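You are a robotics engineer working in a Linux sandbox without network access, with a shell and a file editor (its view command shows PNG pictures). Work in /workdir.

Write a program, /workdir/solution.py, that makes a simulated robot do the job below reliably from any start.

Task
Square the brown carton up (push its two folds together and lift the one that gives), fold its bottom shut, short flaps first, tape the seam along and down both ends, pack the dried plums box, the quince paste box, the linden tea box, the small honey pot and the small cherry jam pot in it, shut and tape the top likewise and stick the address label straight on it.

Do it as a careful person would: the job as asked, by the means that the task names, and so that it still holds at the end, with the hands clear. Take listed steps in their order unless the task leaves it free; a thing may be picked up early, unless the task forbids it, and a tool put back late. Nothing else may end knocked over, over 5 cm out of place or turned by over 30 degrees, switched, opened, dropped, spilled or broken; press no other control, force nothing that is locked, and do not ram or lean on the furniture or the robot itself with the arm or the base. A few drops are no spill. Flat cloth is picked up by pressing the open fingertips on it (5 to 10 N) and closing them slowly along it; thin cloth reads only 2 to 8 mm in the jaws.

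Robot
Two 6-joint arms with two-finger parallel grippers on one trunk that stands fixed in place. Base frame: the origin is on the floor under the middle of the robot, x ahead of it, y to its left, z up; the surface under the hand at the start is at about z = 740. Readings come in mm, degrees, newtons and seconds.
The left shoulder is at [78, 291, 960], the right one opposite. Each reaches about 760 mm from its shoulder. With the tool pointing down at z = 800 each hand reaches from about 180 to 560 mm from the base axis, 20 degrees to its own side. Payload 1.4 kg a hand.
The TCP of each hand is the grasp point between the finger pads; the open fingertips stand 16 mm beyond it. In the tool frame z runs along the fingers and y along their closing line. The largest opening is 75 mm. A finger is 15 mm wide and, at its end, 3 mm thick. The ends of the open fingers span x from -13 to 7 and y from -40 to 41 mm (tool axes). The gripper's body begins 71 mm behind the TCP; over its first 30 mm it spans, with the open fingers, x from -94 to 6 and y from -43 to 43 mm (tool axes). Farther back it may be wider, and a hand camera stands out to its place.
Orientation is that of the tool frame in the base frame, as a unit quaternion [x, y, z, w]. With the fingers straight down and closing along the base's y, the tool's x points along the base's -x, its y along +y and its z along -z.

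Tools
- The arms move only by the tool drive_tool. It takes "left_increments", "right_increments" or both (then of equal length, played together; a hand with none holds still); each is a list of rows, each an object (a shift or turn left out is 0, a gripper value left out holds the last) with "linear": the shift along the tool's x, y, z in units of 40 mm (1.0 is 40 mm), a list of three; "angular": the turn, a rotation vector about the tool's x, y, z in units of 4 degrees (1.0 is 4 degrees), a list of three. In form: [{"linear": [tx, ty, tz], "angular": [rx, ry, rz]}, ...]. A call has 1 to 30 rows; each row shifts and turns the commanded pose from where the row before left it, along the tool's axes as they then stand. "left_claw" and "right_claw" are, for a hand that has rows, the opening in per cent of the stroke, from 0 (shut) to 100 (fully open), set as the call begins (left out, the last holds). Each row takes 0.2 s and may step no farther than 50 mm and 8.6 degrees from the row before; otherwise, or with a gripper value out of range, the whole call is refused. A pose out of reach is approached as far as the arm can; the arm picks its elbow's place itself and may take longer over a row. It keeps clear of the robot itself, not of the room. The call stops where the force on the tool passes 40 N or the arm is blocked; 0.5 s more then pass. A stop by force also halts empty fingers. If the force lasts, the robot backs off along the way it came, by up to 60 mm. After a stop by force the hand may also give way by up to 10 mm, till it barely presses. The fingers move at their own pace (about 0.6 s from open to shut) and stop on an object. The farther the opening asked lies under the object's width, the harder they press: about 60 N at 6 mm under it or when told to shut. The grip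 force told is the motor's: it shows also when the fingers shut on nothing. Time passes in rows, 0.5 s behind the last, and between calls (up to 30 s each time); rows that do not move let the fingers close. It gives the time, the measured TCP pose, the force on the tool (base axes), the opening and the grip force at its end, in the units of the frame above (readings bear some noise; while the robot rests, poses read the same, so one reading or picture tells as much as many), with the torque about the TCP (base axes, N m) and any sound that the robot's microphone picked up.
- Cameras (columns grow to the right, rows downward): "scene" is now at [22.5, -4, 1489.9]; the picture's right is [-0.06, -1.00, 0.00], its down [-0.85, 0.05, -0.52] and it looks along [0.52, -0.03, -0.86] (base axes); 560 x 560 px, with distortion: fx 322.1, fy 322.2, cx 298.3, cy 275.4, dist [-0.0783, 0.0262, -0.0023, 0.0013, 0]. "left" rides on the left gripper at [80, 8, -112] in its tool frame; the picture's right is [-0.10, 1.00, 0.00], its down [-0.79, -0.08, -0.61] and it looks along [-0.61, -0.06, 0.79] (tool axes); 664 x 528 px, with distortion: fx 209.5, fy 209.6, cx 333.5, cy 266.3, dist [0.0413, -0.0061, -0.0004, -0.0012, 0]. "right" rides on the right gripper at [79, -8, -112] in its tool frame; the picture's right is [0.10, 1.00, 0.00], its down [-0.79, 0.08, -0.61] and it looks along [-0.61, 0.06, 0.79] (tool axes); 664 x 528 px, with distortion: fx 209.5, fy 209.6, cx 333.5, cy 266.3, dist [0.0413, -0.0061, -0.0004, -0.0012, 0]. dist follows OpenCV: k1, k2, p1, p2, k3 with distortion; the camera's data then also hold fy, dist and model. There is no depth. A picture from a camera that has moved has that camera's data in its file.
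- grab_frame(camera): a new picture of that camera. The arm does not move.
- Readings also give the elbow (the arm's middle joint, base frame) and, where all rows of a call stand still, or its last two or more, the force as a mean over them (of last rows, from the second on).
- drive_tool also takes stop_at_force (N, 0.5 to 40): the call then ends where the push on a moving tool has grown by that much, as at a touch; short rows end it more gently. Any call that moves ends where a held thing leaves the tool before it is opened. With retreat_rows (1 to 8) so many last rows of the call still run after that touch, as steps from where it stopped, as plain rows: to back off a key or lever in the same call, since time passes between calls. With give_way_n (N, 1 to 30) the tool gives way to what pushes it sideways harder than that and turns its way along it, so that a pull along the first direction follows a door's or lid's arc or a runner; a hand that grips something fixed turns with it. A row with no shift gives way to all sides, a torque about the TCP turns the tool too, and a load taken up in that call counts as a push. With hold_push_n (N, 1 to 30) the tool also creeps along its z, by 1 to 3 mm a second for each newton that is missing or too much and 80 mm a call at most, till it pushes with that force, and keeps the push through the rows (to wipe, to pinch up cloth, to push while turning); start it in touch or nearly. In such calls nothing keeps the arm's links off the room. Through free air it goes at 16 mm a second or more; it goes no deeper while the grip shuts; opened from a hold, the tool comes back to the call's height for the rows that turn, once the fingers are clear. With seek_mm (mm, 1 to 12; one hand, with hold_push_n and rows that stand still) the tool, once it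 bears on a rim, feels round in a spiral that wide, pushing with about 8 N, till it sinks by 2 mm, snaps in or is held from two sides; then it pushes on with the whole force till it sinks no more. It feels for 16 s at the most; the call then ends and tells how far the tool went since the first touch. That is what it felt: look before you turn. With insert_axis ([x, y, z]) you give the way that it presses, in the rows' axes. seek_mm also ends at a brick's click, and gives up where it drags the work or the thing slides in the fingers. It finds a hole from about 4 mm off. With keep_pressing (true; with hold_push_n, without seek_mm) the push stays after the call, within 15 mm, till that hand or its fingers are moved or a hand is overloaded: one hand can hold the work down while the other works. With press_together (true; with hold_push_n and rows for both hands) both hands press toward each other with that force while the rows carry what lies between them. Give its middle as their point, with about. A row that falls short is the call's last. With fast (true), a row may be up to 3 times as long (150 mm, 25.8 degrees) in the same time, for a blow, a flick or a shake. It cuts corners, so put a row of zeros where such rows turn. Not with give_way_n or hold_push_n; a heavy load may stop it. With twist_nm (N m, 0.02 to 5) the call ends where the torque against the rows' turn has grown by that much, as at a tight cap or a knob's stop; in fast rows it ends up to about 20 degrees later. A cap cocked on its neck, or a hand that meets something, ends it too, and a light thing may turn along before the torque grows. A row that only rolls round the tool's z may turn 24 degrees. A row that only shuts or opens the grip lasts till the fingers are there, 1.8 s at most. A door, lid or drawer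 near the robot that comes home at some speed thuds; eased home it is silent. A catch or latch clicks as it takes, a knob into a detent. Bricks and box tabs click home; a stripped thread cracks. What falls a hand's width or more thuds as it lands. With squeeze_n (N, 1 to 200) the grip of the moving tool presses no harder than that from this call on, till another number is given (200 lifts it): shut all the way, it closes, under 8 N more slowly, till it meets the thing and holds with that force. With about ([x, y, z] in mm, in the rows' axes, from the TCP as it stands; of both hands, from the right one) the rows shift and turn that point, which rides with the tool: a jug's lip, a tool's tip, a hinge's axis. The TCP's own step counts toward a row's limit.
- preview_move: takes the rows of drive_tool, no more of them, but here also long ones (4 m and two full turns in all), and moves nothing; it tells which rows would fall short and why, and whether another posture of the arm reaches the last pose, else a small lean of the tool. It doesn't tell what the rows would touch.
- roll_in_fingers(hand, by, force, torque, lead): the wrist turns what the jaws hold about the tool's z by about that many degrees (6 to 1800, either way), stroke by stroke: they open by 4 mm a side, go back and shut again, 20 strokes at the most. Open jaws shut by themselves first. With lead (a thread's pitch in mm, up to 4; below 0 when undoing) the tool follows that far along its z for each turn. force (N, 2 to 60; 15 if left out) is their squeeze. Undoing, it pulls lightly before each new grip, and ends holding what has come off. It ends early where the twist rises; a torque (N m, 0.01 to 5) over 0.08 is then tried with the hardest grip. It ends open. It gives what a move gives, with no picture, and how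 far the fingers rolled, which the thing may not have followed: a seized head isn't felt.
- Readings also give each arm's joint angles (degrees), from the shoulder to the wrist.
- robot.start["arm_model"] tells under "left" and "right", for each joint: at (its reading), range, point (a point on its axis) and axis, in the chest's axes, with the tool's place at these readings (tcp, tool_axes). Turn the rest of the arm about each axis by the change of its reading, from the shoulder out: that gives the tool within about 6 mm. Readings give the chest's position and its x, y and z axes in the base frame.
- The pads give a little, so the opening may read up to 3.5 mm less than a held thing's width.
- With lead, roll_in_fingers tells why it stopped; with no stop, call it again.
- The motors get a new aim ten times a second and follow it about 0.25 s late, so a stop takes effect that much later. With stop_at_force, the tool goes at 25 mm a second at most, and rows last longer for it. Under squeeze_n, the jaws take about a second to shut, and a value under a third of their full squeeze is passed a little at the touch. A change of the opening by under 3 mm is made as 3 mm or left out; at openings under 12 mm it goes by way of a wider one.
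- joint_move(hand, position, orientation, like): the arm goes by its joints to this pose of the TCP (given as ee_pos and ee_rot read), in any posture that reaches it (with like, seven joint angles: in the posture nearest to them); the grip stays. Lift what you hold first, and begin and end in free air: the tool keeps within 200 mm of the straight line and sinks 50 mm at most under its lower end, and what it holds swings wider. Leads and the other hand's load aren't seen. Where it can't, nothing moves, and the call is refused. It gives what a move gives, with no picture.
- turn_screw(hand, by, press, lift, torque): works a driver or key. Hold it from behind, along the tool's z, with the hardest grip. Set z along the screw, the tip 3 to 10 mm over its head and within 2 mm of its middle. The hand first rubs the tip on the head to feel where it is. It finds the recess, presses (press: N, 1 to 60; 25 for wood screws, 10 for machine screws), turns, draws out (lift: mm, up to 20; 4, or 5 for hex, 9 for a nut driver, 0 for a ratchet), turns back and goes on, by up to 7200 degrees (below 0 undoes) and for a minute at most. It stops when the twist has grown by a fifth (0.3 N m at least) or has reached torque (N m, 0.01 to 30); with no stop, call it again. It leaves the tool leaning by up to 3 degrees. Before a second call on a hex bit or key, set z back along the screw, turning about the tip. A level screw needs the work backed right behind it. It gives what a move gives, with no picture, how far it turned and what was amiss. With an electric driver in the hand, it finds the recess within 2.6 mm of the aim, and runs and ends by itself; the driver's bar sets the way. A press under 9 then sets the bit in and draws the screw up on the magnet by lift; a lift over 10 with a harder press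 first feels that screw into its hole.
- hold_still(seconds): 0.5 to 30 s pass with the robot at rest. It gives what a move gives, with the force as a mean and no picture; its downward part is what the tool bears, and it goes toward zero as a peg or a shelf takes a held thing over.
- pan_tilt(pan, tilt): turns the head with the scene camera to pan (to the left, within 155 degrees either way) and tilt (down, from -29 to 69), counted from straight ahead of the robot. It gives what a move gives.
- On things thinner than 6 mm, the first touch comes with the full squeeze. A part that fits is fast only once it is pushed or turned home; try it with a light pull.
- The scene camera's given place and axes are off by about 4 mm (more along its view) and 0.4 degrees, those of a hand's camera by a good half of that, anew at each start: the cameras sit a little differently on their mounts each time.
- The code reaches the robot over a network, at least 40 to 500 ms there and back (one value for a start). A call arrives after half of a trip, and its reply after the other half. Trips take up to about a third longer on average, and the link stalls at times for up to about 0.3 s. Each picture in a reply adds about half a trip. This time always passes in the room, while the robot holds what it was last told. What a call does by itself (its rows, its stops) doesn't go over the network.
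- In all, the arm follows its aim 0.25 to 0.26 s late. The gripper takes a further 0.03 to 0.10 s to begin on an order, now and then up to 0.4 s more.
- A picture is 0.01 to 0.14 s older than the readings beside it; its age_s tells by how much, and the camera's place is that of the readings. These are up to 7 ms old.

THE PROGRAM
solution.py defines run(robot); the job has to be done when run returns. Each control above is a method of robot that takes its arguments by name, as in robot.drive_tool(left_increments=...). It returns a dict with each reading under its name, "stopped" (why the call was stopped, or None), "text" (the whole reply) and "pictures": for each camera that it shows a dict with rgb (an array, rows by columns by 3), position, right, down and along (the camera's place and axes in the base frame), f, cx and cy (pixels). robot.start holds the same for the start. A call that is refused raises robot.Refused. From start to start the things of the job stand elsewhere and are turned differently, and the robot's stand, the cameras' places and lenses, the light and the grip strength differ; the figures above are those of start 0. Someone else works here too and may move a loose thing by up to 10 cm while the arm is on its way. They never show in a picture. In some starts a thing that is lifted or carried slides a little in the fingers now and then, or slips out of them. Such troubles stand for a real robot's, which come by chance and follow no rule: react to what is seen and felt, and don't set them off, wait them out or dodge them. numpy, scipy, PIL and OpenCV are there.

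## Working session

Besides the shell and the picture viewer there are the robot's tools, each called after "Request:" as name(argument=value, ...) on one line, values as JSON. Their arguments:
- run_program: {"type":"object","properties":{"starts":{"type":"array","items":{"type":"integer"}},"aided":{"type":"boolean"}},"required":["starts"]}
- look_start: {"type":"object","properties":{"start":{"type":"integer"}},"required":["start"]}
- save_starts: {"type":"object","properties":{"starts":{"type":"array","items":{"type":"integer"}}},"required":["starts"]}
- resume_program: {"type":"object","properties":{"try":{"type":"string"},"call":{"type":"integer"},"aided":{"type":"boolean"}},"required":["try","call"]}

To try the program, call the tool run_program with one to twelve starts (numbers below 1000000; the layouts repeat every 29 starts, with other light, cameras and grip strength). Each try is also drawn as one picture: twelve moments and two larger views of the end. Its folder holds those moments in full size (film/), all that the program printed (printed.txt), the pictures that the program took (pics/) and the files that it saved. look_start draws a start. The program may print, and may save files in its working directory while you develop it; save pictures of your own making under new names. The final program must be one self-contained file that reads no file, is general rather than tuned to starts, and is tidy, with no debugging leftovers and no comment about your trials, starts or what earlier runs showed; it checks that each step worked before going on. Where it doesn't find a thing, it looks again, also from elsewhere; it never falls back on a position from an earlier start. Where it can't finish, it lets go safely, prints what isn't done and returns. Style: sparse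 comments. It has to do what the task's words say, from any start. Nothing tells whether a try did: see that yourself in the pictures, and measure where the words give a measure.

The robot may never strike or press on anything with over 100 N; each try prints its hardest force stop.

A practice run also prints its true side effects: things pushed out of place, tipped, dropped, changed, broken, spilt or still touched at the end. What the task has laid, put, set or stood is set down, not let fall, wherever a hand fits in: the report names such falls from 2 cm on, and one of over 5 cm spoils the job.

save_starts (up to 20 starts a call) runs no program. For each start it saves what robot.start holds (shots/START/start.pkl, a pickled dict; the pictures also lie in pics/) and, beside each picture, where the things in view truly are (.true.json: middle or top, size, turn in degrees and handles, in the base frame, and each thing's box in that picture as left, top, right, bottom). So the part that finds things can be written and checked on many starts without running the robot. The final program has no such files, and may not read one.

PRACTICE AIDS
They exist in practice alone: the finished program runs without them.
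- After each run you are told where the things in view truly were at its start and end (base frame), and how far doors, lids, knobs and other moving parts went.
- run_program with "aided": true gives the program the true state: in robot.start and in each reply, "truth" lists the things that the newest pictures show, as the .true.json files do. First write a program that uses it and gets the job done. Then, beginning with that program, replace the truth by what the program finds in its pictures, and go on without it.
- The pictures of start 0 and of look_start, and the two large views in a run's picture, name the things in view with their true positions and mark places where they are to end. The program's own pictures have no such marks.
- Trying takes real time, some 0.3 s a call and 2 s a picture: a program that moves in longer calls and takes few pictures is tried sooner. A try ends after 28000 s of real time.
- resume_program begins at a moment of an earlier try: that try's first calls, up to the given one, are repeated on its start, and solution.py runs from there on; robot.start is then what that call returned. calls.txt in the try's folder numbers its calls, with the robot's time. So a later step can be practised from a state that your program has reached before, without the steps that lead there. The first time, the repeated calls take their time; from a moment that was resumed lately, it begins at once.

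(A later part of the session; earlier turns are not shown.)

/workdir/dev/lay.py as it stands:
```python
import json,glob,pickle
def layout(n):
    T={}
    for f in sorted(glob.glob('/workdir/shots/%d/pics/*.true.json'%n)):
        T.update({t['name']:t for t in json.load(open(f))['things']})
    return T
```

```bash
cd /workdir && cat src/c_stroke.py src/d_view.py
```

```text
from b_motion import *


# ---------------------------------------------------------------- choosing how to hold the tool

TIP = np.array([-1., 0, 15])


def attitudes():
    leans = [(0, 0)] + [(lean, way) for lean in range(12, 85, 12) for way in np.arange(0, 360, 360 / round(lean / 2.6))]
    return np.array([turn(level(way), lean) @ DOWN @ turn(Z, roll) for lean, way in leans for roll in range(0, 360, 15)])


ATTITUDES = attitudes()


def place_tool(axes, points, point=TIP):
    poses = np.tile(np.eye(4), (len(axes), 1, 1))
    poses[:, :3, :3], poses[:, :3, 3] = axes, points - axes @ point
    return poses


def stroke_room(mover, arm, poses, blocks, point=TIP, ignore=('carton',)):
    """How good each pose is for touching something at a point of the tool: clearance in mm, capped."""
    q, reach = arm.joints(poses)
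    score = np.full(len(poses), -99.)
    good = np.flatnonzero(reach > 2)
    if len(good):
        balls = arm.balls(q[good])
        away = np.linalg.norm(balls[0, :, :3] - apply(poses[good[0]], point), axis=1)
        excused = np.clip(16 - away / 5, 0, None) + 99 * (away < 10)
        near = np.min([(box_distance(balls, *b) + excused).min(-1) for b in blocks], 0)
        far = mover.room(arm, q[good], 0, ignore, alone=not mover.other(arm).busy)
        score[good] = np.minimum.reduce([near, far + 10, reach[good] * 1.5, np.full(len(good), 22)])
    return q, score


def plan_stroke(mover, arm, keys, point=TIP, ignore=('carton',)):
    """Tool axes for each key (a place for the point, and the blocks about it), turning as little as it can."""
    layers, total = [], None
    for place, blocks in keys:
        q, score = stroke_room(mover, arm, place_tool(ATTITUDES, place, point), blocks, point, ignore)
        best = np.argsort(-score + np.abs(q - [0, 30, 90, 20, 90, 0]) @ [0, .01, .01, .02, .03, .01])[:500]
        best = best[score[best] > -99]
        if not len(best):
            raise Trouble('the %s hand cannot reach a place' % arm.side)
        q, cost = q[best], (22 - score[best]) ** 2 / 10
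        back = None
        if layers:
            change = np.linalg.norm((q[:, None] - layers[-1][1]) * [1, 1, 1, 1, 1, .6], axis=-1)
            steps = total + (change / 15) ** 2
            back, cost = steps.argmin(1), cost + steps.min(1)
        layers.append((best, q, back, score[best]))
        total = cost
    pick, axes, scores = total.argmin(), [], []
    for best, _, back, score in layers[::-1]:
        axes.insert(0, ATTITUDES[best[pick]])
        scores.insert(0, score[pick])
        pick = None if back is None else back[pick]
    return np.array(axes), np.array(scores)


def blend(axes, marks, values):
    return Slerp(marks, Rotation.from_matrix(axes))(np.clip(values, marks[0], marks[-1])).as_matrix()


# ---------------------------------------------------------------- the standing carton

HALF = np.array([111.7, 76.5, 50.5])      # to the middle of the card; x runs along the seam
FLAP, CARD = 75.5, 3.5
SHORT_FLAPS, LONG_FLAPS = ((1, 0), (-1, 0)), ((0, 1), (0, -1))


def flap_frame(box, flap, angle, end=1):
    """At the hinge: x along it, y out of the flap's outer face, z toward its free edge."""
    out = np.array([*flap, 0.])
    hinge = out * HALF + Z * end * (HALF[2] - CARD * abs(flap[0]))
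    c, s = np.cos(np.radians(angle)), np.sin(np.radians(angle))
    y, z = out * c + Z * end * s, Z * end * c - out * s
    return box @ frame(hinge, np.c_[np.cross(y, z), y, z])


def panels(box, angles):
    """The walls and the upper flaps as blocks."""
    blocks = []
    for flap in SHORT_FLAPS + LONG_FLAPS:
        width = 2 * HALF[abs(flap[0])]
        blocks.append(block(flap_frame(box, flap, 0) @ frame([0, 0, -88]), [width + CARD, CARD, 176]))
        blocks.append(block(flap_frame(box, flap, angles[flap]) @ frame([0, 0, FLAP / 2]), [width - 9, CARD, FLAP]))
    return blocks


def screen(point, normal, thick=16):
    """An upright partition that keeps two hands apart."""
    return block(frame(point + Z * 200, turn(Z, heading(normal))), [thick, 420, 600])


def best_hold(mover, arms, holds, stages, ignore=('carton',), point=np.zeros(3), excuse=30, penalty=0.):
    """The arm and the tool pose, relative to a moving thing, that leave the most room over all its stages.

    A stage is (pose of the thing, mm that the tool stands back, blocks about it). Parts of the hand within excuse of the point may touch."""
    best = (-np.inf, None, None)
    for arm in arms:
        q, reach = arm.joints(np.array([pose @ holds @ frame(-Z * back) for pose, back, _ in stages]))
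        score = np.minimum(reach.min(0) * 1.5, 22) - 99 * (np.abs(np.diff(q, axis=0)).max((0, 2), initial=0) > 90)
        good = np.flatnonzero(score > 3)
        if not len(good):
            continue
        away = np.linalg.norm(hand_balls(arm.width)[:, :3] - point, axis=1) < excuse
        excused = np.r_[np.zeros(LINK_BALLS), away * 99., np.zeros(len(arm.load))]
        for row, (_, _, blocks) in zip(q[:, good], stages):
            balls = arm.balls(row)
            near = [(box_distance(balls, *b) + excused).min(-1) + 8 for b in blocks]
            score[good] = np.min([score[good], mover.room(arm, row, 0, ignore, alone=not mover.other(arm).busy) + 10, *near], 0)
        score = score - penalty - np.abs(q - [0, 30, 90, 20, 90, 0]).mean(0) @ [0, .005, .005, .01, .015, .005]
        pick = good[score[good].argmax()]
        best = max(best, (score[pick], arm, holds[pick]), key=lambda b: b[0])
    return best


def flap_holds(flap):
    """Pinches of a long flap's ends, in its frame."""
    return np.array([frame([along, 0, radius], turn(Y, slant * np.sign(along)) @ pointing(-Z, Y * flip))
                     for along in (-97, 97) for slant in range(40, 111, 10) for flip in (1, -1) for radius in (58, 46)])
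from c_stroke import *


# ---------------------------------------------------------------- pictures

# hue, its spread, weakest and strongest colouring, darkest and lightest
TINTS = {'card': (-24, 24, .24, 1, -2.2, 1), 'red': (3, 16, .65, 9, -2.5, 1), 'orange': (-38, 14, .55, 9, -2, 1),
         'yellow': (-62, 20, .48, 9, -2, 1), 'purple': (50, 22, .42, 9, -2.2, .1), 'green': (-122, 32, .17, 9, -2, .1),
         'white': (30, 55, .09, .3, .12, 9), 'slate': (78, 30, .17, .7, -2.6, -.45), 'table': (0, 999, -1, .1, -.7, .5)}


class View:
    """A picture with its camera's true pose. Colours are log ratios to the table's green: red/green, blue/green, green."""

    def __init__(self, picture, pose, balls=(), green=None):
        self.pose, self.tints = pose, {}
        self.focal, self.middle = np.array([picture['f'], picture['fy']]), np.array([picture['cx'], picture['cy']])
        self.dist = np.array(picture['dist'], float)
        self.rgb = cv2.GaussianBlur(np.asarray(picture['rgb'], np.float32), (0, 0), .6) + 6
        self.clear = np.ones(self.rgb.shape[:2], np.float32)
        self.hide(balls)
        red, mid, blue = np.log(self.rgb).transpose(2, 0, 1)
        colour = np.dstack([red - mid, blue - mid, mid])
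        spots = grid(np.arange(380, 700, 8), np.arange(-500, 500, 8), TABLE)
        seen = self.at(colour, spots)[self.at(self.clear, spots, 0) > .9]
        seen = seen[(seen[:, 0] < 0) & (seen[:, 1] < 0) & (seen[:, :2].sum(1) < -.16) & (seen[:, 2] > 3.9)]
        self.green = np.median(seen, 0) if green is None or len(seen) > 600 else green
        self.colour = (colour - self.green).astype(np.float32)

    def hide(self, balls):
        ring = np.radians(np.arange(0, 360, 30))
        for *centre, radius in balls:
            ray = centre - self.pose[:3, 3]
            if ray @ self.pose[:3, 2] > radius + np.linalg.norm(ray) * .35:
                across = pointing(ray, self.pose[:3, 1] + .1)[:, :2] * (radius + 3 + np.linalg.norm(ray) / 60)
                self.fill(self.clear, centre + np.c_[np.cos(ring), np.sin(ring)] @ across.T, 0)

    def fill(self, layer, points, value=1):
        corners = np.clip(self.project(points), -3000, 3000) * 16
        cv2.fillConvexPoly(layer, cv2.convexHull(corners.astype(np.int32)), value, shift=4)

    def project(self, points, pose=None):
        pose = self.pose if pose is None else pose
        v = (np.asarray(points, float) - pose[:3, 3]) @ pose[:3, :3]
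        x, y = np.moveaxis(v[..., :2] / np.maximum(v[..., 2:], 1e-3), -1, 0)
        k1, k2, p1, p2, k3 = self.dist
        r = np.minimum(x * x + y * y, 5)
        bent = np.stack([x * k + 2 * p1 * x * y + p2 * (r + 2 * x * x), y * k + 2 * p2 * x * y + p1 * (r + 2 * y * y)], -1)
        return bent * self.focal + self.middle

    def read(self, layer, pixels, outside=np.nan):
        flat = np.clip(pixels, -9, 9999).astype(np.float32).reshape(-1, 2)
        rows = np.pad(flat, ((0, 1024 - len(flat) % 1024), (0, 0))).reshape(-1, 1024, 2)
        values = cv2.remap(layer, rows, None, cv2.INTER_LINEAR, borderValue=(outside,) * 4)
        return values.reshape(-1, *layer.shape[2:])[:len(flat)].reshape(*pixels.shape[:-1], *layer.shape[2:])

    def at(self, layer, points, outside=np.nan):
        return self.read(layer, self.project(points), outside)

    def ground(self, pixels, height=TABLE):
        lens = np.array([[self.focal[0], 0, self.middle[0]], [0, self.focal[1], self.middle[1]], [0, 0, 1]])
        flat = cv2.undistortPoints(np.reshape(pixels, (-1, 1, 2)).astype(float), lens, self.dist)[:, 0]
        rays = np.c_[flat, np.ones(len(flat))] @ self.pose[:3, :3].T
        return self.pose[:3, 3] + rays * ((height - self.pose[2, 3]) / np.minimum(rays[:, 2], -1e-3))[:, None]

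    def tint(self, name):
        """For each pixel, from 0 to 1, whether it has this colour."""
        if name not in self.tints:
            hue, spread, weakest, strongest, darkest, lightest = TINTS[name]
            red, blue, light = self.colour.transpose(2, 0, 1)
            strength, off = np.hypot(red, blue), np.abs(wrap(np.degrees(np.arctan2(blue, red)) - hue))
            tests = (spread - off) / 8, (strength - weakest) / .06, (strongest - strength) / .06, (light - darkest) / .2, (lightest - light) / .2
            self.tints[name] = np.clip(np.min(tests, 0) + .5, 0, 1).astype(np.float32)
        return self.tints[name]

    def cover(self, blocks):
        layer = np.zeros_like(self.clear)
        for pose, half in blocks:
            self.fill(layer, apply(pose, HULL * half))
        return layer


def stand(x, y, yaw, z=TABLE):
    return frame([x, y, z], turn(Z, yaw))


def spot(pose):
    return np.array([*pose[:2, 3], heading(pose[:3, 0])])


def moved(pose, blocks):
    return [(pose @ place, half) for place, half in blocks]


def grid(*axes):
    return np.stack(np.meshgrid(*axes, indexing='ij'), -1).astype(float).squeeze()


HULL = grid(*[[-1, 0, 1]] * 3).reshape(-1, 3)


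# ---------------------------------------------------------------- fitting blocks to pictures

def struck(blocks, eye, targets, depth):
    """Whether the rays from the eye toward the targets meet a block within so many times their length."""
    hit = np.zeros(len(targets), bool)
    for pose, half in blocks:
        start, rays = (eye - pose[:3, 3]) @ pose[:3, :3], (targets - eye) @ pose[:3, :3] + 1e-9
        ends = np.array([-half - start, half - start])[:, None] / rays
        enter, leave = ends.min(0).max(1), ends.max(0).min(1)
        hit |= (enter < leave) & (enter < depth) & (leave > 0)
    return hit


def outline(blocks, eye, step):
    """Points on the blocks' visible contours: place, direction, outward normal, block, and whether only background lies beyond."""
    rows = []
    for index, (pose, half) in enumerate(blocks):
        seen = (eye - pose[:3, 3]) @ pose[:3, :3]
        for k, a, b in itertools.product(np.flatnonzero(half > 4), (-1, 1), (-1, 1)):
            i, j = (k + 1) % 3, (k + 2) % 3
            if (a * seen[i] > half[i]) != (b * seen[j] > half[j]):
                count = max(1, int(2 * half[k] / step))
                corner = a * half[i] * pose[:3, i] + b * half[j] * pose[:3, j]
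                normal = unit(np.cross(pose[:3, k], pose[:3, 3] + corner - eye))
                normal *= np.sign(normal @ (a * pose[:3, i] + b * pose[:3, j]))
                places = pose[:3, 3] + corner + np.outer((np.arange(count) + .5) / count * 2 - 1, half[k] * pose[:3, k])
                rows.append(np.c_[places, np.tile([*pose[:3, k], *normal, index], (count, 1))])
    rows = np.vstack(rows)
    rows = rows[~struck(blocks, eye, rows[:, :3] + rows[:, 6:9] * .4, 1.008)]
    places, normals = rows[:, :3], rows[:, 6:9]
    free = ~np.any([struck(blocks, eye, places + normals * out, np.inf) for out in (.4, 4, 8)], 0)
    return places, rows[:, 3:6], normals, rows[:, 9].astype(int), free


def stretched(blocks):
    return np.array([pose * np.r_[half, 1] for pose, half in blocks])


def find_edges(view, blocks, tint, reach, step=8, inner=False):
    """Looks across the contours for the picture's edges. Returns block, place in it, pixel and normal of each, and the share found."""
    places, along, out, owner, free = outline(blocks, view.pose[:3, 3], step)
    pixels = view.project(places)
    normals = (view.project(places + along) - pixels) @ [[0, 1], [-1, 0]]
    normals /= np.linalg.norm(normals, axis=1, keepdims=True) + 1e-9
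    normals *= np.sign(((view.project(places + out) - pixels) * normals).sum(1, keepdims=True))
    shifts = np.arange(-reach - 2.5, reach + 2.6, .5)
    spots = pixels[:, None] + shifts[:, None] * normals[:, None]
    member, rgb = view.read(view.tint(tint), spots, 0), view.read(view.rgb, spots, 0)
    clear = ndimage.minimum_filter1d(view.read(view.clear, spots, 0), 11)[:, 5:-5] > .9
    change = rgb[:, 6:-4] - rgb[:, 4:-6]
    inside, beyond = np.maximum(member[:, :-10], member[:, 2:-8]), member[:, 10:]
    contrast = np.linalg.norm(change, axis=-1)
    rim = (inside > .5) & (beyond < .5)
    hue = np.linalg.norm(change - change.mean(-1, keepdims=True), axis=-1)
    strength = np.where(free[:, None], rim * (hue + contrast * .1) * 4, inner * (inside > .5) * contrast) * clear
    best = (strength * (1 - .3 * (shifts[5:-5] / reach) ** 2)).argmax(1)
    top = strength[np.arange(len(best)), best]
    weights = np.clip(strength - top[:, None] * .6, 0, None) * (np.abs(np.arange(strength.shape[1]) - best[:, None]) <= 3)
    pixels = pixels + normals * (weights @ shifts[5:-5] / (weights.sum(1) + 1e-9))[:, None]
    visible = clear[:, int(2 * reach)] & ((places - view.pose[:3, 3]) @ view.pose[:3, 2] > 20)
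    found = (top > 8) & visible
    local = np.einsum('nij,nj->ni', np.linalg.inv(stretched(blocks))[owner, :3], np.c_[places, np.ones(len(places))])
    return owner[found], local[found], pixels[found], normals[found], (found & free).sum() / ((visible & free).sum() + 3)


def fit(views, model, guess, spread, tint, reaches=(10, 6, 4, 3, 2), cameras=None, worth=40, **options):
    """Adjusts the values from which model makes blocks (and cameras the views' poses). Also gives the share of the outline that matches."""
    guess = np.array(guess, float)
    values, spread = guess.copy(), np.broadcast_to(spread, guess.shape)

    def errors(values):
        poses = stretched(model(values))
        parts = []
        for view, camera, (owner, local, pixels, normals, _) in zip(views, cameras(values) if cameras else [None] * len(views), edges):
            places = np.einsum('nij,nj->ni', poses[owner, :3, :3], local) + poses[owner, :3, 3]
            parts.append(((view.project(places, camera) - pixels) * normals).sum(1))
        return np.concatenate(parts)

    for reach in reaches:
        edges = [find_edges(view, model(values), tint, reach, **options) for view in views]
        counts = [len(found[0]) for found in edges]
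        trust = np.repeat(np.minimum(1, worth / (np.array(counts) + 1)), counts) / max(.7, reach / 4) ** 2
        error = errors(values)
        slopes = np.transpose([errors(values + step) - error for step in np.diag(spread / 100)]) * 100
        change, pull = np.zeros(len(values)), (values - guess) / spread
        for scale in (.6, .35, .25):
            weighted = slopes.T * trust / (1 + ((error + slopes @ change) / max(.7, reach * scale)) ** 2) ** 2
            change = -np.linalg.solve(weighted @ slopes + np.eye(len(values)), weighted @ error + pull)
        values = values + change * spread
        for view, camera in zip(views, cameras(values) if cameras else ()):
            view.pose = camera
    close = np.mean(np.abs(errors(values)) < 1.5) if sum(counts) else 0
    return values, close * np.mean([found[-1] for found in edges])


def search(view, blocks, tint, middle, spread, step, yaws, beyond=None):
    """The best (match, x, y, yaw) on a grid for blocks on the table: the colour just inside their outline and not just outside."""
    offsets = np.arange(-spread, spread + 1, step)
    shifts, best = grid(offsets, offsets, 0).reshape(-1, 1, 3), (-1, 0, 0, 0)
    member, other = view.tint(tint), view.tint(beyond) if beyond else 1 - view.tint(tint)
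    for yaw in yaws:
        places, _, out, _, free = outline(moved(stand(*middle, yaw), blocks), view.pose[:3, 3], max(6, step))
        inner, outer = (view.project(places[free] + out[free] * side * max(4, step * .8) + shifts) for side in (-1, 1))
        clear = view.read(view.clear, inner, 0) * view.read(view.clear, outer, 0)
        match = (view.read(member, inner, 0) * view.read(other, outer, 0) * clear).sum(1) / (.8 * clear.sum(1) + .2 * free.sum() + 1)
        best = max(best, (match.max(), *(middle + shifts[match.argmax(), 0, :2]), yaw))
    return best


def patches(view, tint, least, height, region=None):
    """Middles of the colour's patches of at least so many square mm, on the plane at that height; the largest first."""
    mask = ((view.tint(tint) * view.clear > .5) * (1 if region is None else region)).astype(np.uint8)
    found = []
    for contour in cv2.findContours(cv2.morphologyEx(mask, cv2.MORPH_CLOSE, np.ones((3, 3))), cv2.RETR_EXTERNAL, cv2.CHAIN_APPROX_NONE)[0]:
        hull = cv2.convexHull(view.ground(contour, height)[:, :2].astype(np.float32))
        moments = cv2.moments(hull)
        if moments['m00'] > least:
            found.append((moments['m00'], np.array([moments['m10'], moments['m01']]) / moments['m00'], hull[:, 0]))
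    return sorted(found, key=lambda patch: -patch[0])
```

```bash
cd /workdir && cat src/e_eyes.py dev/ds.py solution.py
```

```text
from d_view import *


# ---------------------------------------------------------------- the things

def drum(x, y, radius, low, high):
    return [block(frame([x, y, (low + high) / 2], turn(Z, yaw)), [1.96 * radius, .53 * radius, high - low]) for yaw in range(0, 180, 30)]


def flat_carton():
    """Seen with the long wall of its lower layer on the left; x runs from its bottom flaps to its top flaps."""
    blocks = []
    for a, b, wall in (([-35, 1.75], [185, 1.75], 50.7), ([-185, 11], [35, 11], 50.7), ([35, 11], [185, 5.5], 47.2), ([-185, 7], [-35, 1.75], 47.2)):
        a, b = np.r_[0, a], np.r_[0, b]
        middle, width = frame((a + b) / 2, np.c_[X, unit(b - a), np.cross(X, unit(b - a))]), np.linalg.norm(b - a)
        blocks.append(block(middle, [2 * wall, width, CARD]))
        blocks += [block(middle @ frame(X * end * (wall + FLAP / 2)), [FLAP, width - 6, CARD]) for end in (-1, 1)]
    return blocks


def cuboid(low, high):
    return block(frame(np.add(low, high) / 2), np.subtract(high, low))


class Thing:
    """Something that stands on the table. It is known by marks, blocks of one colour, and maybe by spots of another colour."""

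    def __init__(self, name, tint, marks, body, yaws, second=None):
        self.name, self.tint, self.marks, self.body, self.yaws, self.second = name, tint, marks, body, yaws, second
        self.size, self.pose = body[0][1] * 2, None


def packet(name, tint, length, width, height):
    body = [cuboid([-length / 2, -width / 2, 0], [length / 2, width / 2, height])]
    return Thing(name, tint, body, body, range(0, 180, 10))


def pot(name, lid):
    ring = [level(way) * 24 + Z * 40 for way in range(0, 360, 20)]
    return Thing(name, 'white', drum(0, 0, 19, 42.5, 43.5), [cuboid([-26, -26, 0], [26, 26, 43])], [0], (lid, ring))


def all_things():
    around = range(0, 360, 8)
    return (Thing('tape gun', 'red', [cuboid([-88, -10, 14.5], [40, 9, 43.5]), *drum(100, 26, 36.5, 53, 54)],
                  [cuboid([-88, -11, 0], [45, 11, 45]), cuboid([45, -30, 0], [155, 81, 58]), cuboid([150, -46, 0], [219, 10, 58])], around),
            Thing('address label', 'white', [cuboid([-57, -38, 74.8], [57, 38, 75.2])],
                  [cuboid([-34, -60, 0], [86, 60, 75]), cuboid([-57, -38, 70], [0, 38, 75])], around,
                  ('slate', grid([45, 65, 75], [-50, -44, 44, 50], 73).reshape(-1, 3))),
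            packet('dried plums box', 'purple', 85, 52, 36), packet('linden tea box', 'green', 75, 50, 40),
            packet('quince paste box', 'yellow', 75, 48, 28), pot('honey pot', 'yellow'), pot('cherry jam pot', 'red'))


FLAT = flat_carton()
LEAFLET = [block(frame(axes=turn(Y, 28)) @ frame([1, 0, 149]), [2, 420, 298])]
LOOK_UP = unit([0, -.45, 1])      # the middle of what the fingers leave clear of a hand camera's picture


# ---------------------------------------------------------------- looking

class Eyes(Mover):
    def __init__(self, robot):
        super().__init__(robot)
        self.greens, self.head_error, self.table, self.leaflet = {}, np.zeros(6), None, None
        self.gun, self.label, *self.goods = all_things()

    def look(self, camera='scene'):
        picture = self.robot.grab_frame(camera=camera)['pictures'][camera]
        balls = [arm.balls(arm.q)[0] for arm in self.arms.values() if arm.side != camera]
        if camera == 'scene':
            pose = nudge(camera_pose(picture), self.head_error)
        else:
            arm = self.arms[camera]
            pose, hand = arm.pose @ arm.lens, np.vstack([hand_balls(arm.width), arm.load])
            hand = hand[np.linalg.norm(hand[:, :3] - arm.lens[:3, 3], axis=1) > 70]
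            balls.append(np.c_[apply(arm.pose, hand[:, :3]), hand[:, 3]])
        view = View(picture, pose, np.vstack(balls), self.greens.get(camera))
        self.greens[camera] = view.green
        return view

    def park(self, *arms):
        for arm in arms or self.arms.values():
            self.travel(arm, [-60, -10, 85, 78, 90, 0], pace=8)

    def outlooks(self, arm, target, near=260, far=400, scatter=(30, 50, 0)):
        """Joint angles from which the hand's camera has a clear look at a place."""
        axes = ATTITUDES[ATTITUDES[:, 2, 2] < -.5]
        axes = axes[self.dice.integers(len(axes), size=3000)]
        sight = axes @ arm.lens[:3, :3] @ LOOK_UP
        eyes = target + self.dice.normal(size=(3000, 3)) * scatter - sight * self.dice.uniform(near, far, (3000, 1))
        q, reach = arm.joints(place_tool(axes, eyes, arm.lens[:3, 3]))
        q = q[(reach > 8) & (sight[:, 2] < -.65)][:500]
        return q[self.room(arm, q, 35) > 0] if len(q) else q

    def find_flat(self, view):
        found = []
        for _, middle, hull in patches(view, 'card', 30000, TABLE + 8, self.tabletop(view, 70)):
            _, size, angle = cv2.minAreaRect(hull)
            for yaw in angle + 90 * (size[0] > size[1]) + np.array([0, 180]):
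                values, share = fit([view], lambda v: moved(stand(*v), FLAT), [*middle, yaw], [30, 30, 10], 'card')
                slots = apply(stand(*values), grid([-110, -95, -80, -65, 65, 80, 95, 110], 35 + np.arange(-9, 10), 12))
                light = np.nanmean(view.at(view.colour, slots)[..., 2], 0)
                found.append((share + np.median(light) - light[5:-5].min(), stand(*values)))
        score, pose = max(found, key=lambda f: f[0], default=(0, None))
        return pose if score > .6 else None

    def tabletop(self, view, margin=0):
        return view.cover([(self.table[0], self.table[1] + [margin, margin, 0])])

    def find_table(self, view):
        spots = grid(np.arange(100, 1200, 5), np.arange(-900, 900, 5), TABLE)
        top = (view.at(view.tint('table') * view.clear, spots, 0) > .5).astype(np.uint8)
        top = cv2.morphologyEx(top, cv2.MORPH_OPEN, np.ones((13, 13)))
        parts = ndimage.label(top)[0]
        points = spots[(np.bincount(parts.ravel())[parts] > 1500) & (top > 0)][:, :2]
        if len(points) < 8000:
            raise Trouble('the table is not in view')
        middle, size, yaw = cv2.minAreaRect(points.astype(np.float32))
        size = size if abs(wrap(yaw, 180)) < 45 else size[::-1]
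        self.table = block(stand(*middle, wrap(yaw, 90)), [*size, 1])

    def find_leaflet(self, view):
        lower = [(LEAFLET[0][0] @ frame([0, 0, -99]), np.array([1, 210, 50]))]
        middle = apply(self.table[0], [80, 0, 0])[:2]
        _, *guess = max(search(view, lower, 'white', middle + [0, y], 140, 14, range(-24, 25, 4), 'table') for y in (-140, 140))
        values, share = fit([view], lambda v: moved(stand(*v), LEAFLET), guess, [10, 10, 3], 'white', (4, 3, 2))
        if share < .25:
            raise Trouble('the leaflet is not in view')
        self.leaflet = stand(*values)
        self.blocks['leaflet'] = moved(self.leaflet, [(LEAFLET[0][0] @ frame([30, 0, 0]), LEAFLET[0][1] + [30, 0, 0])])

    def match(self, view, thing, middle, spread):
        """How well the thing matches the view at the best pose near a place, and that pose."""
        def second(pose):
            return view.at(view.tint(thing.second[0]), apply(pose, thing.second[1]), 0).mean() if thing.second else 1

        score, *guess = search(view, thing.marks, thing.tint, middle, spread, max(3, spread / 5), thing.yaws)
        values, share = fit([view], lambda v: moved(stand(*v), thing.marks), guess, [6, 6, 6], thing.tint, (4, 3, 2), step=5)
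        pose = max((stand(*values) @ frame(axes=turn(Z, yaw)) for yaw in (0, 180)), key=second)
        score = search(view, thing.marks, thing.tint, pose[:2, 3], 0, 1, [spot(pose)[2]])[0]
        return (score + share) / 2 * min(1, second(pose) * 4), pose

    def find(self, view, thing):
        """Looks for the thing all over the table; whether it was found."""
        region = self.tabletop(view, 20) * (1 - view.cover(moved(self.leaflet, LEAFLET)))
        area = thing.marks[0][1][:2].prod() * 4 * (3 if len(thing.yaws) == 1 else 1)
        height = thing.marks[0][0][2, 3] + thing.marks[0][1][2] / 2
        spread = 90 if thing is self.gun else 12
        tries = [self.match(view, thing, middle, spread) for size, middle, _ in patches(view, thing.tint, area * .3, TABLE + height, region)[:9] if size < area * 5]
        score, pose = max(tries, key=lambda t: t[0], default=(0, None))
        self.scores = sorted((t[0] for t in tries), reverse=True)[:3]
        if score > .45:
            self.place(thing, pose)
        return score > .45

    def place(self, thing, pose):
        thing.pose = pose
        self.blocks[thing.name] = [] if pose is None else moved(pose, thing.body)

    def calibrate(self, views, readings, flat):
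        """Fits the arms' and cameras' errors to views of the flat carton: the scene camera's, then each hand's at its joint readings."""
        arms = list(self.arms.values())
        lenses, head = [arm.lens for arm in arms], views[0].pose

        def cameras(values):
            self.head_error, poses = values[3:9], [nudge(head, values[3:9])]
            for arm, lens, (offset, mount, base) in zip(arms, lenses, values[9:].reshape(2, 3, 6)):
                arm.offset, arm.lens = offset, lens @ nudge(np.eye(4), mount)
                place, astray = arm.nominal([[5, 20, 100, 60, 90, 5] + offset * k for k in (0, 1)])[:, :3, 3]
                arm.base = nudge(frame(place), base) @ frame(-astray)
                poses += list(arm.forward(readings[arm] + arm.slack(readings[arm])) @ arm.lens)
            return poses

        spread = np.r_[20, 20, 5, 4, 4, 5, .4, .4, .4, np.tile([.5, .8, .6, 3.5, 2, 4, 2.5, 2.5, 3, .25, .25, .25, 3, 3, 3, .25, .8, .3], 2)]
        values, share = fit(views, lambda v: moved(stand(*v[:3]), FLAT), np.r_[spot(flat), np.zeros(42)], spread, 'card',
                            (45, 30, 20, 12, 8, 5, 4, 3), cameras, worth=25, step=12)
        cameras(values)
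        return stand(*values[:3]), share
"""survey dataset helpers"""
import sys,pickle,glob; sys.path[:0]=['/workdir/src','/workdir/dev']
import numpy as np
from lay import layout
from d_view import *
np.set_printoptions(precision=2,suppress=True,linewidth=200)
def load(n):
    st,sh=pickle.load(open(glob.glob('/workdir/runs/*_start%d/survey.pkl'%n)[0],'rb')); T=layout(n%29)
    for s in sh: T.update({t['name']:t for t in s[3] or []})
    return st,sh,T
def flat_truth(T):
    t=T['brown carton inside']; w=T.get('brown carton'); 
    if w: return frame([*w['centre'][:2],740],turn(Z,w['yaw']+90))@frame([0,-75,0])
    return frame([*t['top'][:2],740],turn(Z,t['yaw']+90))@frame([45,-75,0])
def pose(t): return frame(t['centre'],turn(Z,t['yaw']))
SETS=[int(f.split('start')[1].split('/')[0]) for f in sorted(glob.glob('/workdir/runs/*/survey.pkl'))]
from e_eyes import *
import time
def replay(n,cls=None):
    st,sh,T=load(n)
    class M:
        start=st
        def grab_frame(s,camera): return {'pictures':{camera:s.pic}}
    m=M(); b=(cls or Eyes)(m); shots=[]
    for c,p,R,_ in sh:
        for h,a in b.arms.items(): a.read_q,a.read_pose,a.width=R[h]
        m.pic=p; v=b.look(c); a=b.arms.get(c); shots.append((a,a.read_q if a else None,v))
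    return b,shots,T
from PIL import Image
def over(v,blocks,tint=None,reach=3,scale=1,crop=None,**k):
    """picture with the model's outline (cyan), found edges (red) and hidden parts (blue)"""
    im=np.clip(v.rgb-6,0,255).astype('u1'); im[v.clear<.5]=im[v.clear<.5]//2+np.array([0,0,70],'u1')
    P=v.project(outline(blocks,v.pose[:3,3],3)[0]) if blocks else np.zeros((0,2)); o=np.zeros(2)
    if crop:
        C=np.clip(P,0,660); m=(C.min(0)+C.max(0))/2; r=max(np.ptp(C,axis=0).max()*.6,15); o=np.round(m-r); n=int(2*r); scale=crop/n
        im=np.array(Image.fromarray(im).crop([*o.astype(int),*(o+n).astype(int)]))
    im=cv2.resize(im,(crop,crop),interpolation=cv2.INTER_CUBIC) if crop else cv2.resize(im,None,fx=scale,fy=scale,interpolation=cv2.INTER_AREA if scale<1 else cv2.INTER_CUBIC)
    def dots(P,c,r):
        for p in ((P-o+.5)*scale-.5).round().astype(int): cv2.circle(im,tuple(int(x) for x in np.clip(p,-9,9999)),r,c,-1)
    dots(P,(0,255,255),0)
    if tint: dots(find_edges(v,blocks,tint,reach,**k)[2],(255,0,0),1)
    return im
def sheet(ims,cols,out='/workdir/dev/m.png'):
    h=max(i.shape[0] for i in ims); w=max(i.shape[1] for i in ims); W=np.zeros((h*-(-len(ims)//cols),w*min(cols,len(ims)),3),'u1')
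    for k,i in enumerate(ims): W[k//cols*h:k//cols*h+i.shape[0],k%cols*w:k%cols*w+i.shape[1]]=i
    Image.fromarray(W).save(out)
def cal(b,shots,K): return b.calibrate([s[2] for s in shots],{a:np.array([q for x,q,_ in shots if x is a]) for a in b.arms.values()},K)
def calibrated(n,cls=None):
    b,shots,T=replay(n,cls); b.find_table(shots[0][2]); arms,b.head_error,K,poses=pickle.load(open('/tmp/cal%d.pkl'%n,'rb'))
    for h,a in b.arms.items(): vars(a).update(vars(arms[h]))
    for s,p in zip(shots,poses): s[2].pose=p
    return b,[s[2] for s in shots],T,K
def thing_truth(T,name):
    t=next((t for n,t in T.items() if n.endswith(name)),None)
    if t is None: return None
    p=stand(*t['centre'][:2],t['yaw'])
    return p@frame([-65.3,-16,0]) if 'gun' in name else p@frame(axes=turn(Z,90)) if 'label' in name else p
def thing_err(T,t):
    p=thing_truth(T,t.name)
    if p is None or t.pose is None: return None
    e=spot(t.pose)-spot(p); e[2]=0 if 'pot' in t.name else wrap(e[2],180 if 'box' in t.name else 360); return e
import sys,pickle,time; sys.path[:0]=['/workdir/src','/workdir/dev']
from c_stroke import *
def views(b,arm,target,count=9):
    """diverse looks at a place on the table"""
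    dice=np.random.default_rng(1)
    axes=ATTITUDES[(ATTITUDES[:,2,2]<-.6)]; axes=axes[dice.integers(len(axes),size=4000)]
    sight=axes@arm.lens[:3,:3]@unit([0,-.45,1])
    eye=target+dice.normal(size=(4000,3))*[30,50,0]-sight*dice.uniform(260,400,(4000,1))
    poses=place_tool(axes,eye,arm.lens[:3,3]); q,reach=arm.joints(poses)
    ok=(reach>8)&(sight[:,2]<-.65)&(poses[:,2,3]>860); q=q[ok]; q=q[b.room(arm,q,30)>0]
    scaled=q/[20,20,25,25,20,50]; pick=[np.abs(scaled-scaled.mean(0)).sum(1).argmin()]
    while len(pick)<count: pick.append(np.linalg.norm(scaled[:,None]-scaled[pick],axis=-1).min(1).argmax())
    left=list(q[pick]); at=arm.aim; out=[]
    while left:
        at=left.pop(int(np.argmin([np.abs(x-at).max() for x in left]))); out.append(at)
    return out
def run(robot):
    t0=time.time(); b=Mover(robot); shots=[]
    b.blocks['things']=[block(frame([500,0,780]),[700,1400,80])]
    b.blocks['leaflet']=[block(frame([560,0,740],turn(Y,35))@frame([50,0,170]),[100,900,340])]
    def look(c):
        g=robot.grab_frame(camera=c); shots.append((c,g['pictures'][c],{h:(a.read_q,a.read_pose,a.width) for h,a in b.arms.items()},g.get('truth'))); return {t['name']:t for t in g.get('truth') or []}
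    park=lambda a:b.travel(a,np.array([-60,-10,85,a.limits[3,1]-8,90,0.]))
    for a in b.arms.values(): park(a)
    b.take(robot.pan_tilt(pan=0,tilt=56)); T=look('scene'); t1=time.time()
    c=T.get('brown carton'); target=np.array(c['centre'])-level(c['yaw']+180)*75 if c else np.array([430,-30,742.])
    for a in b.arms.values():
        for q in views(b,a,target): b.travel(a,q,pace=8); b.take(robot.hold_still(seconds=.5)); look(a.side)
        park(a)
    st=dict(robot.start); st.pop('truth',None)
    pickle.dump((st,shots),open('survey.pkl','wb')); print('%.0f %.0f'%(t1-t0,time.time()-t0))
```

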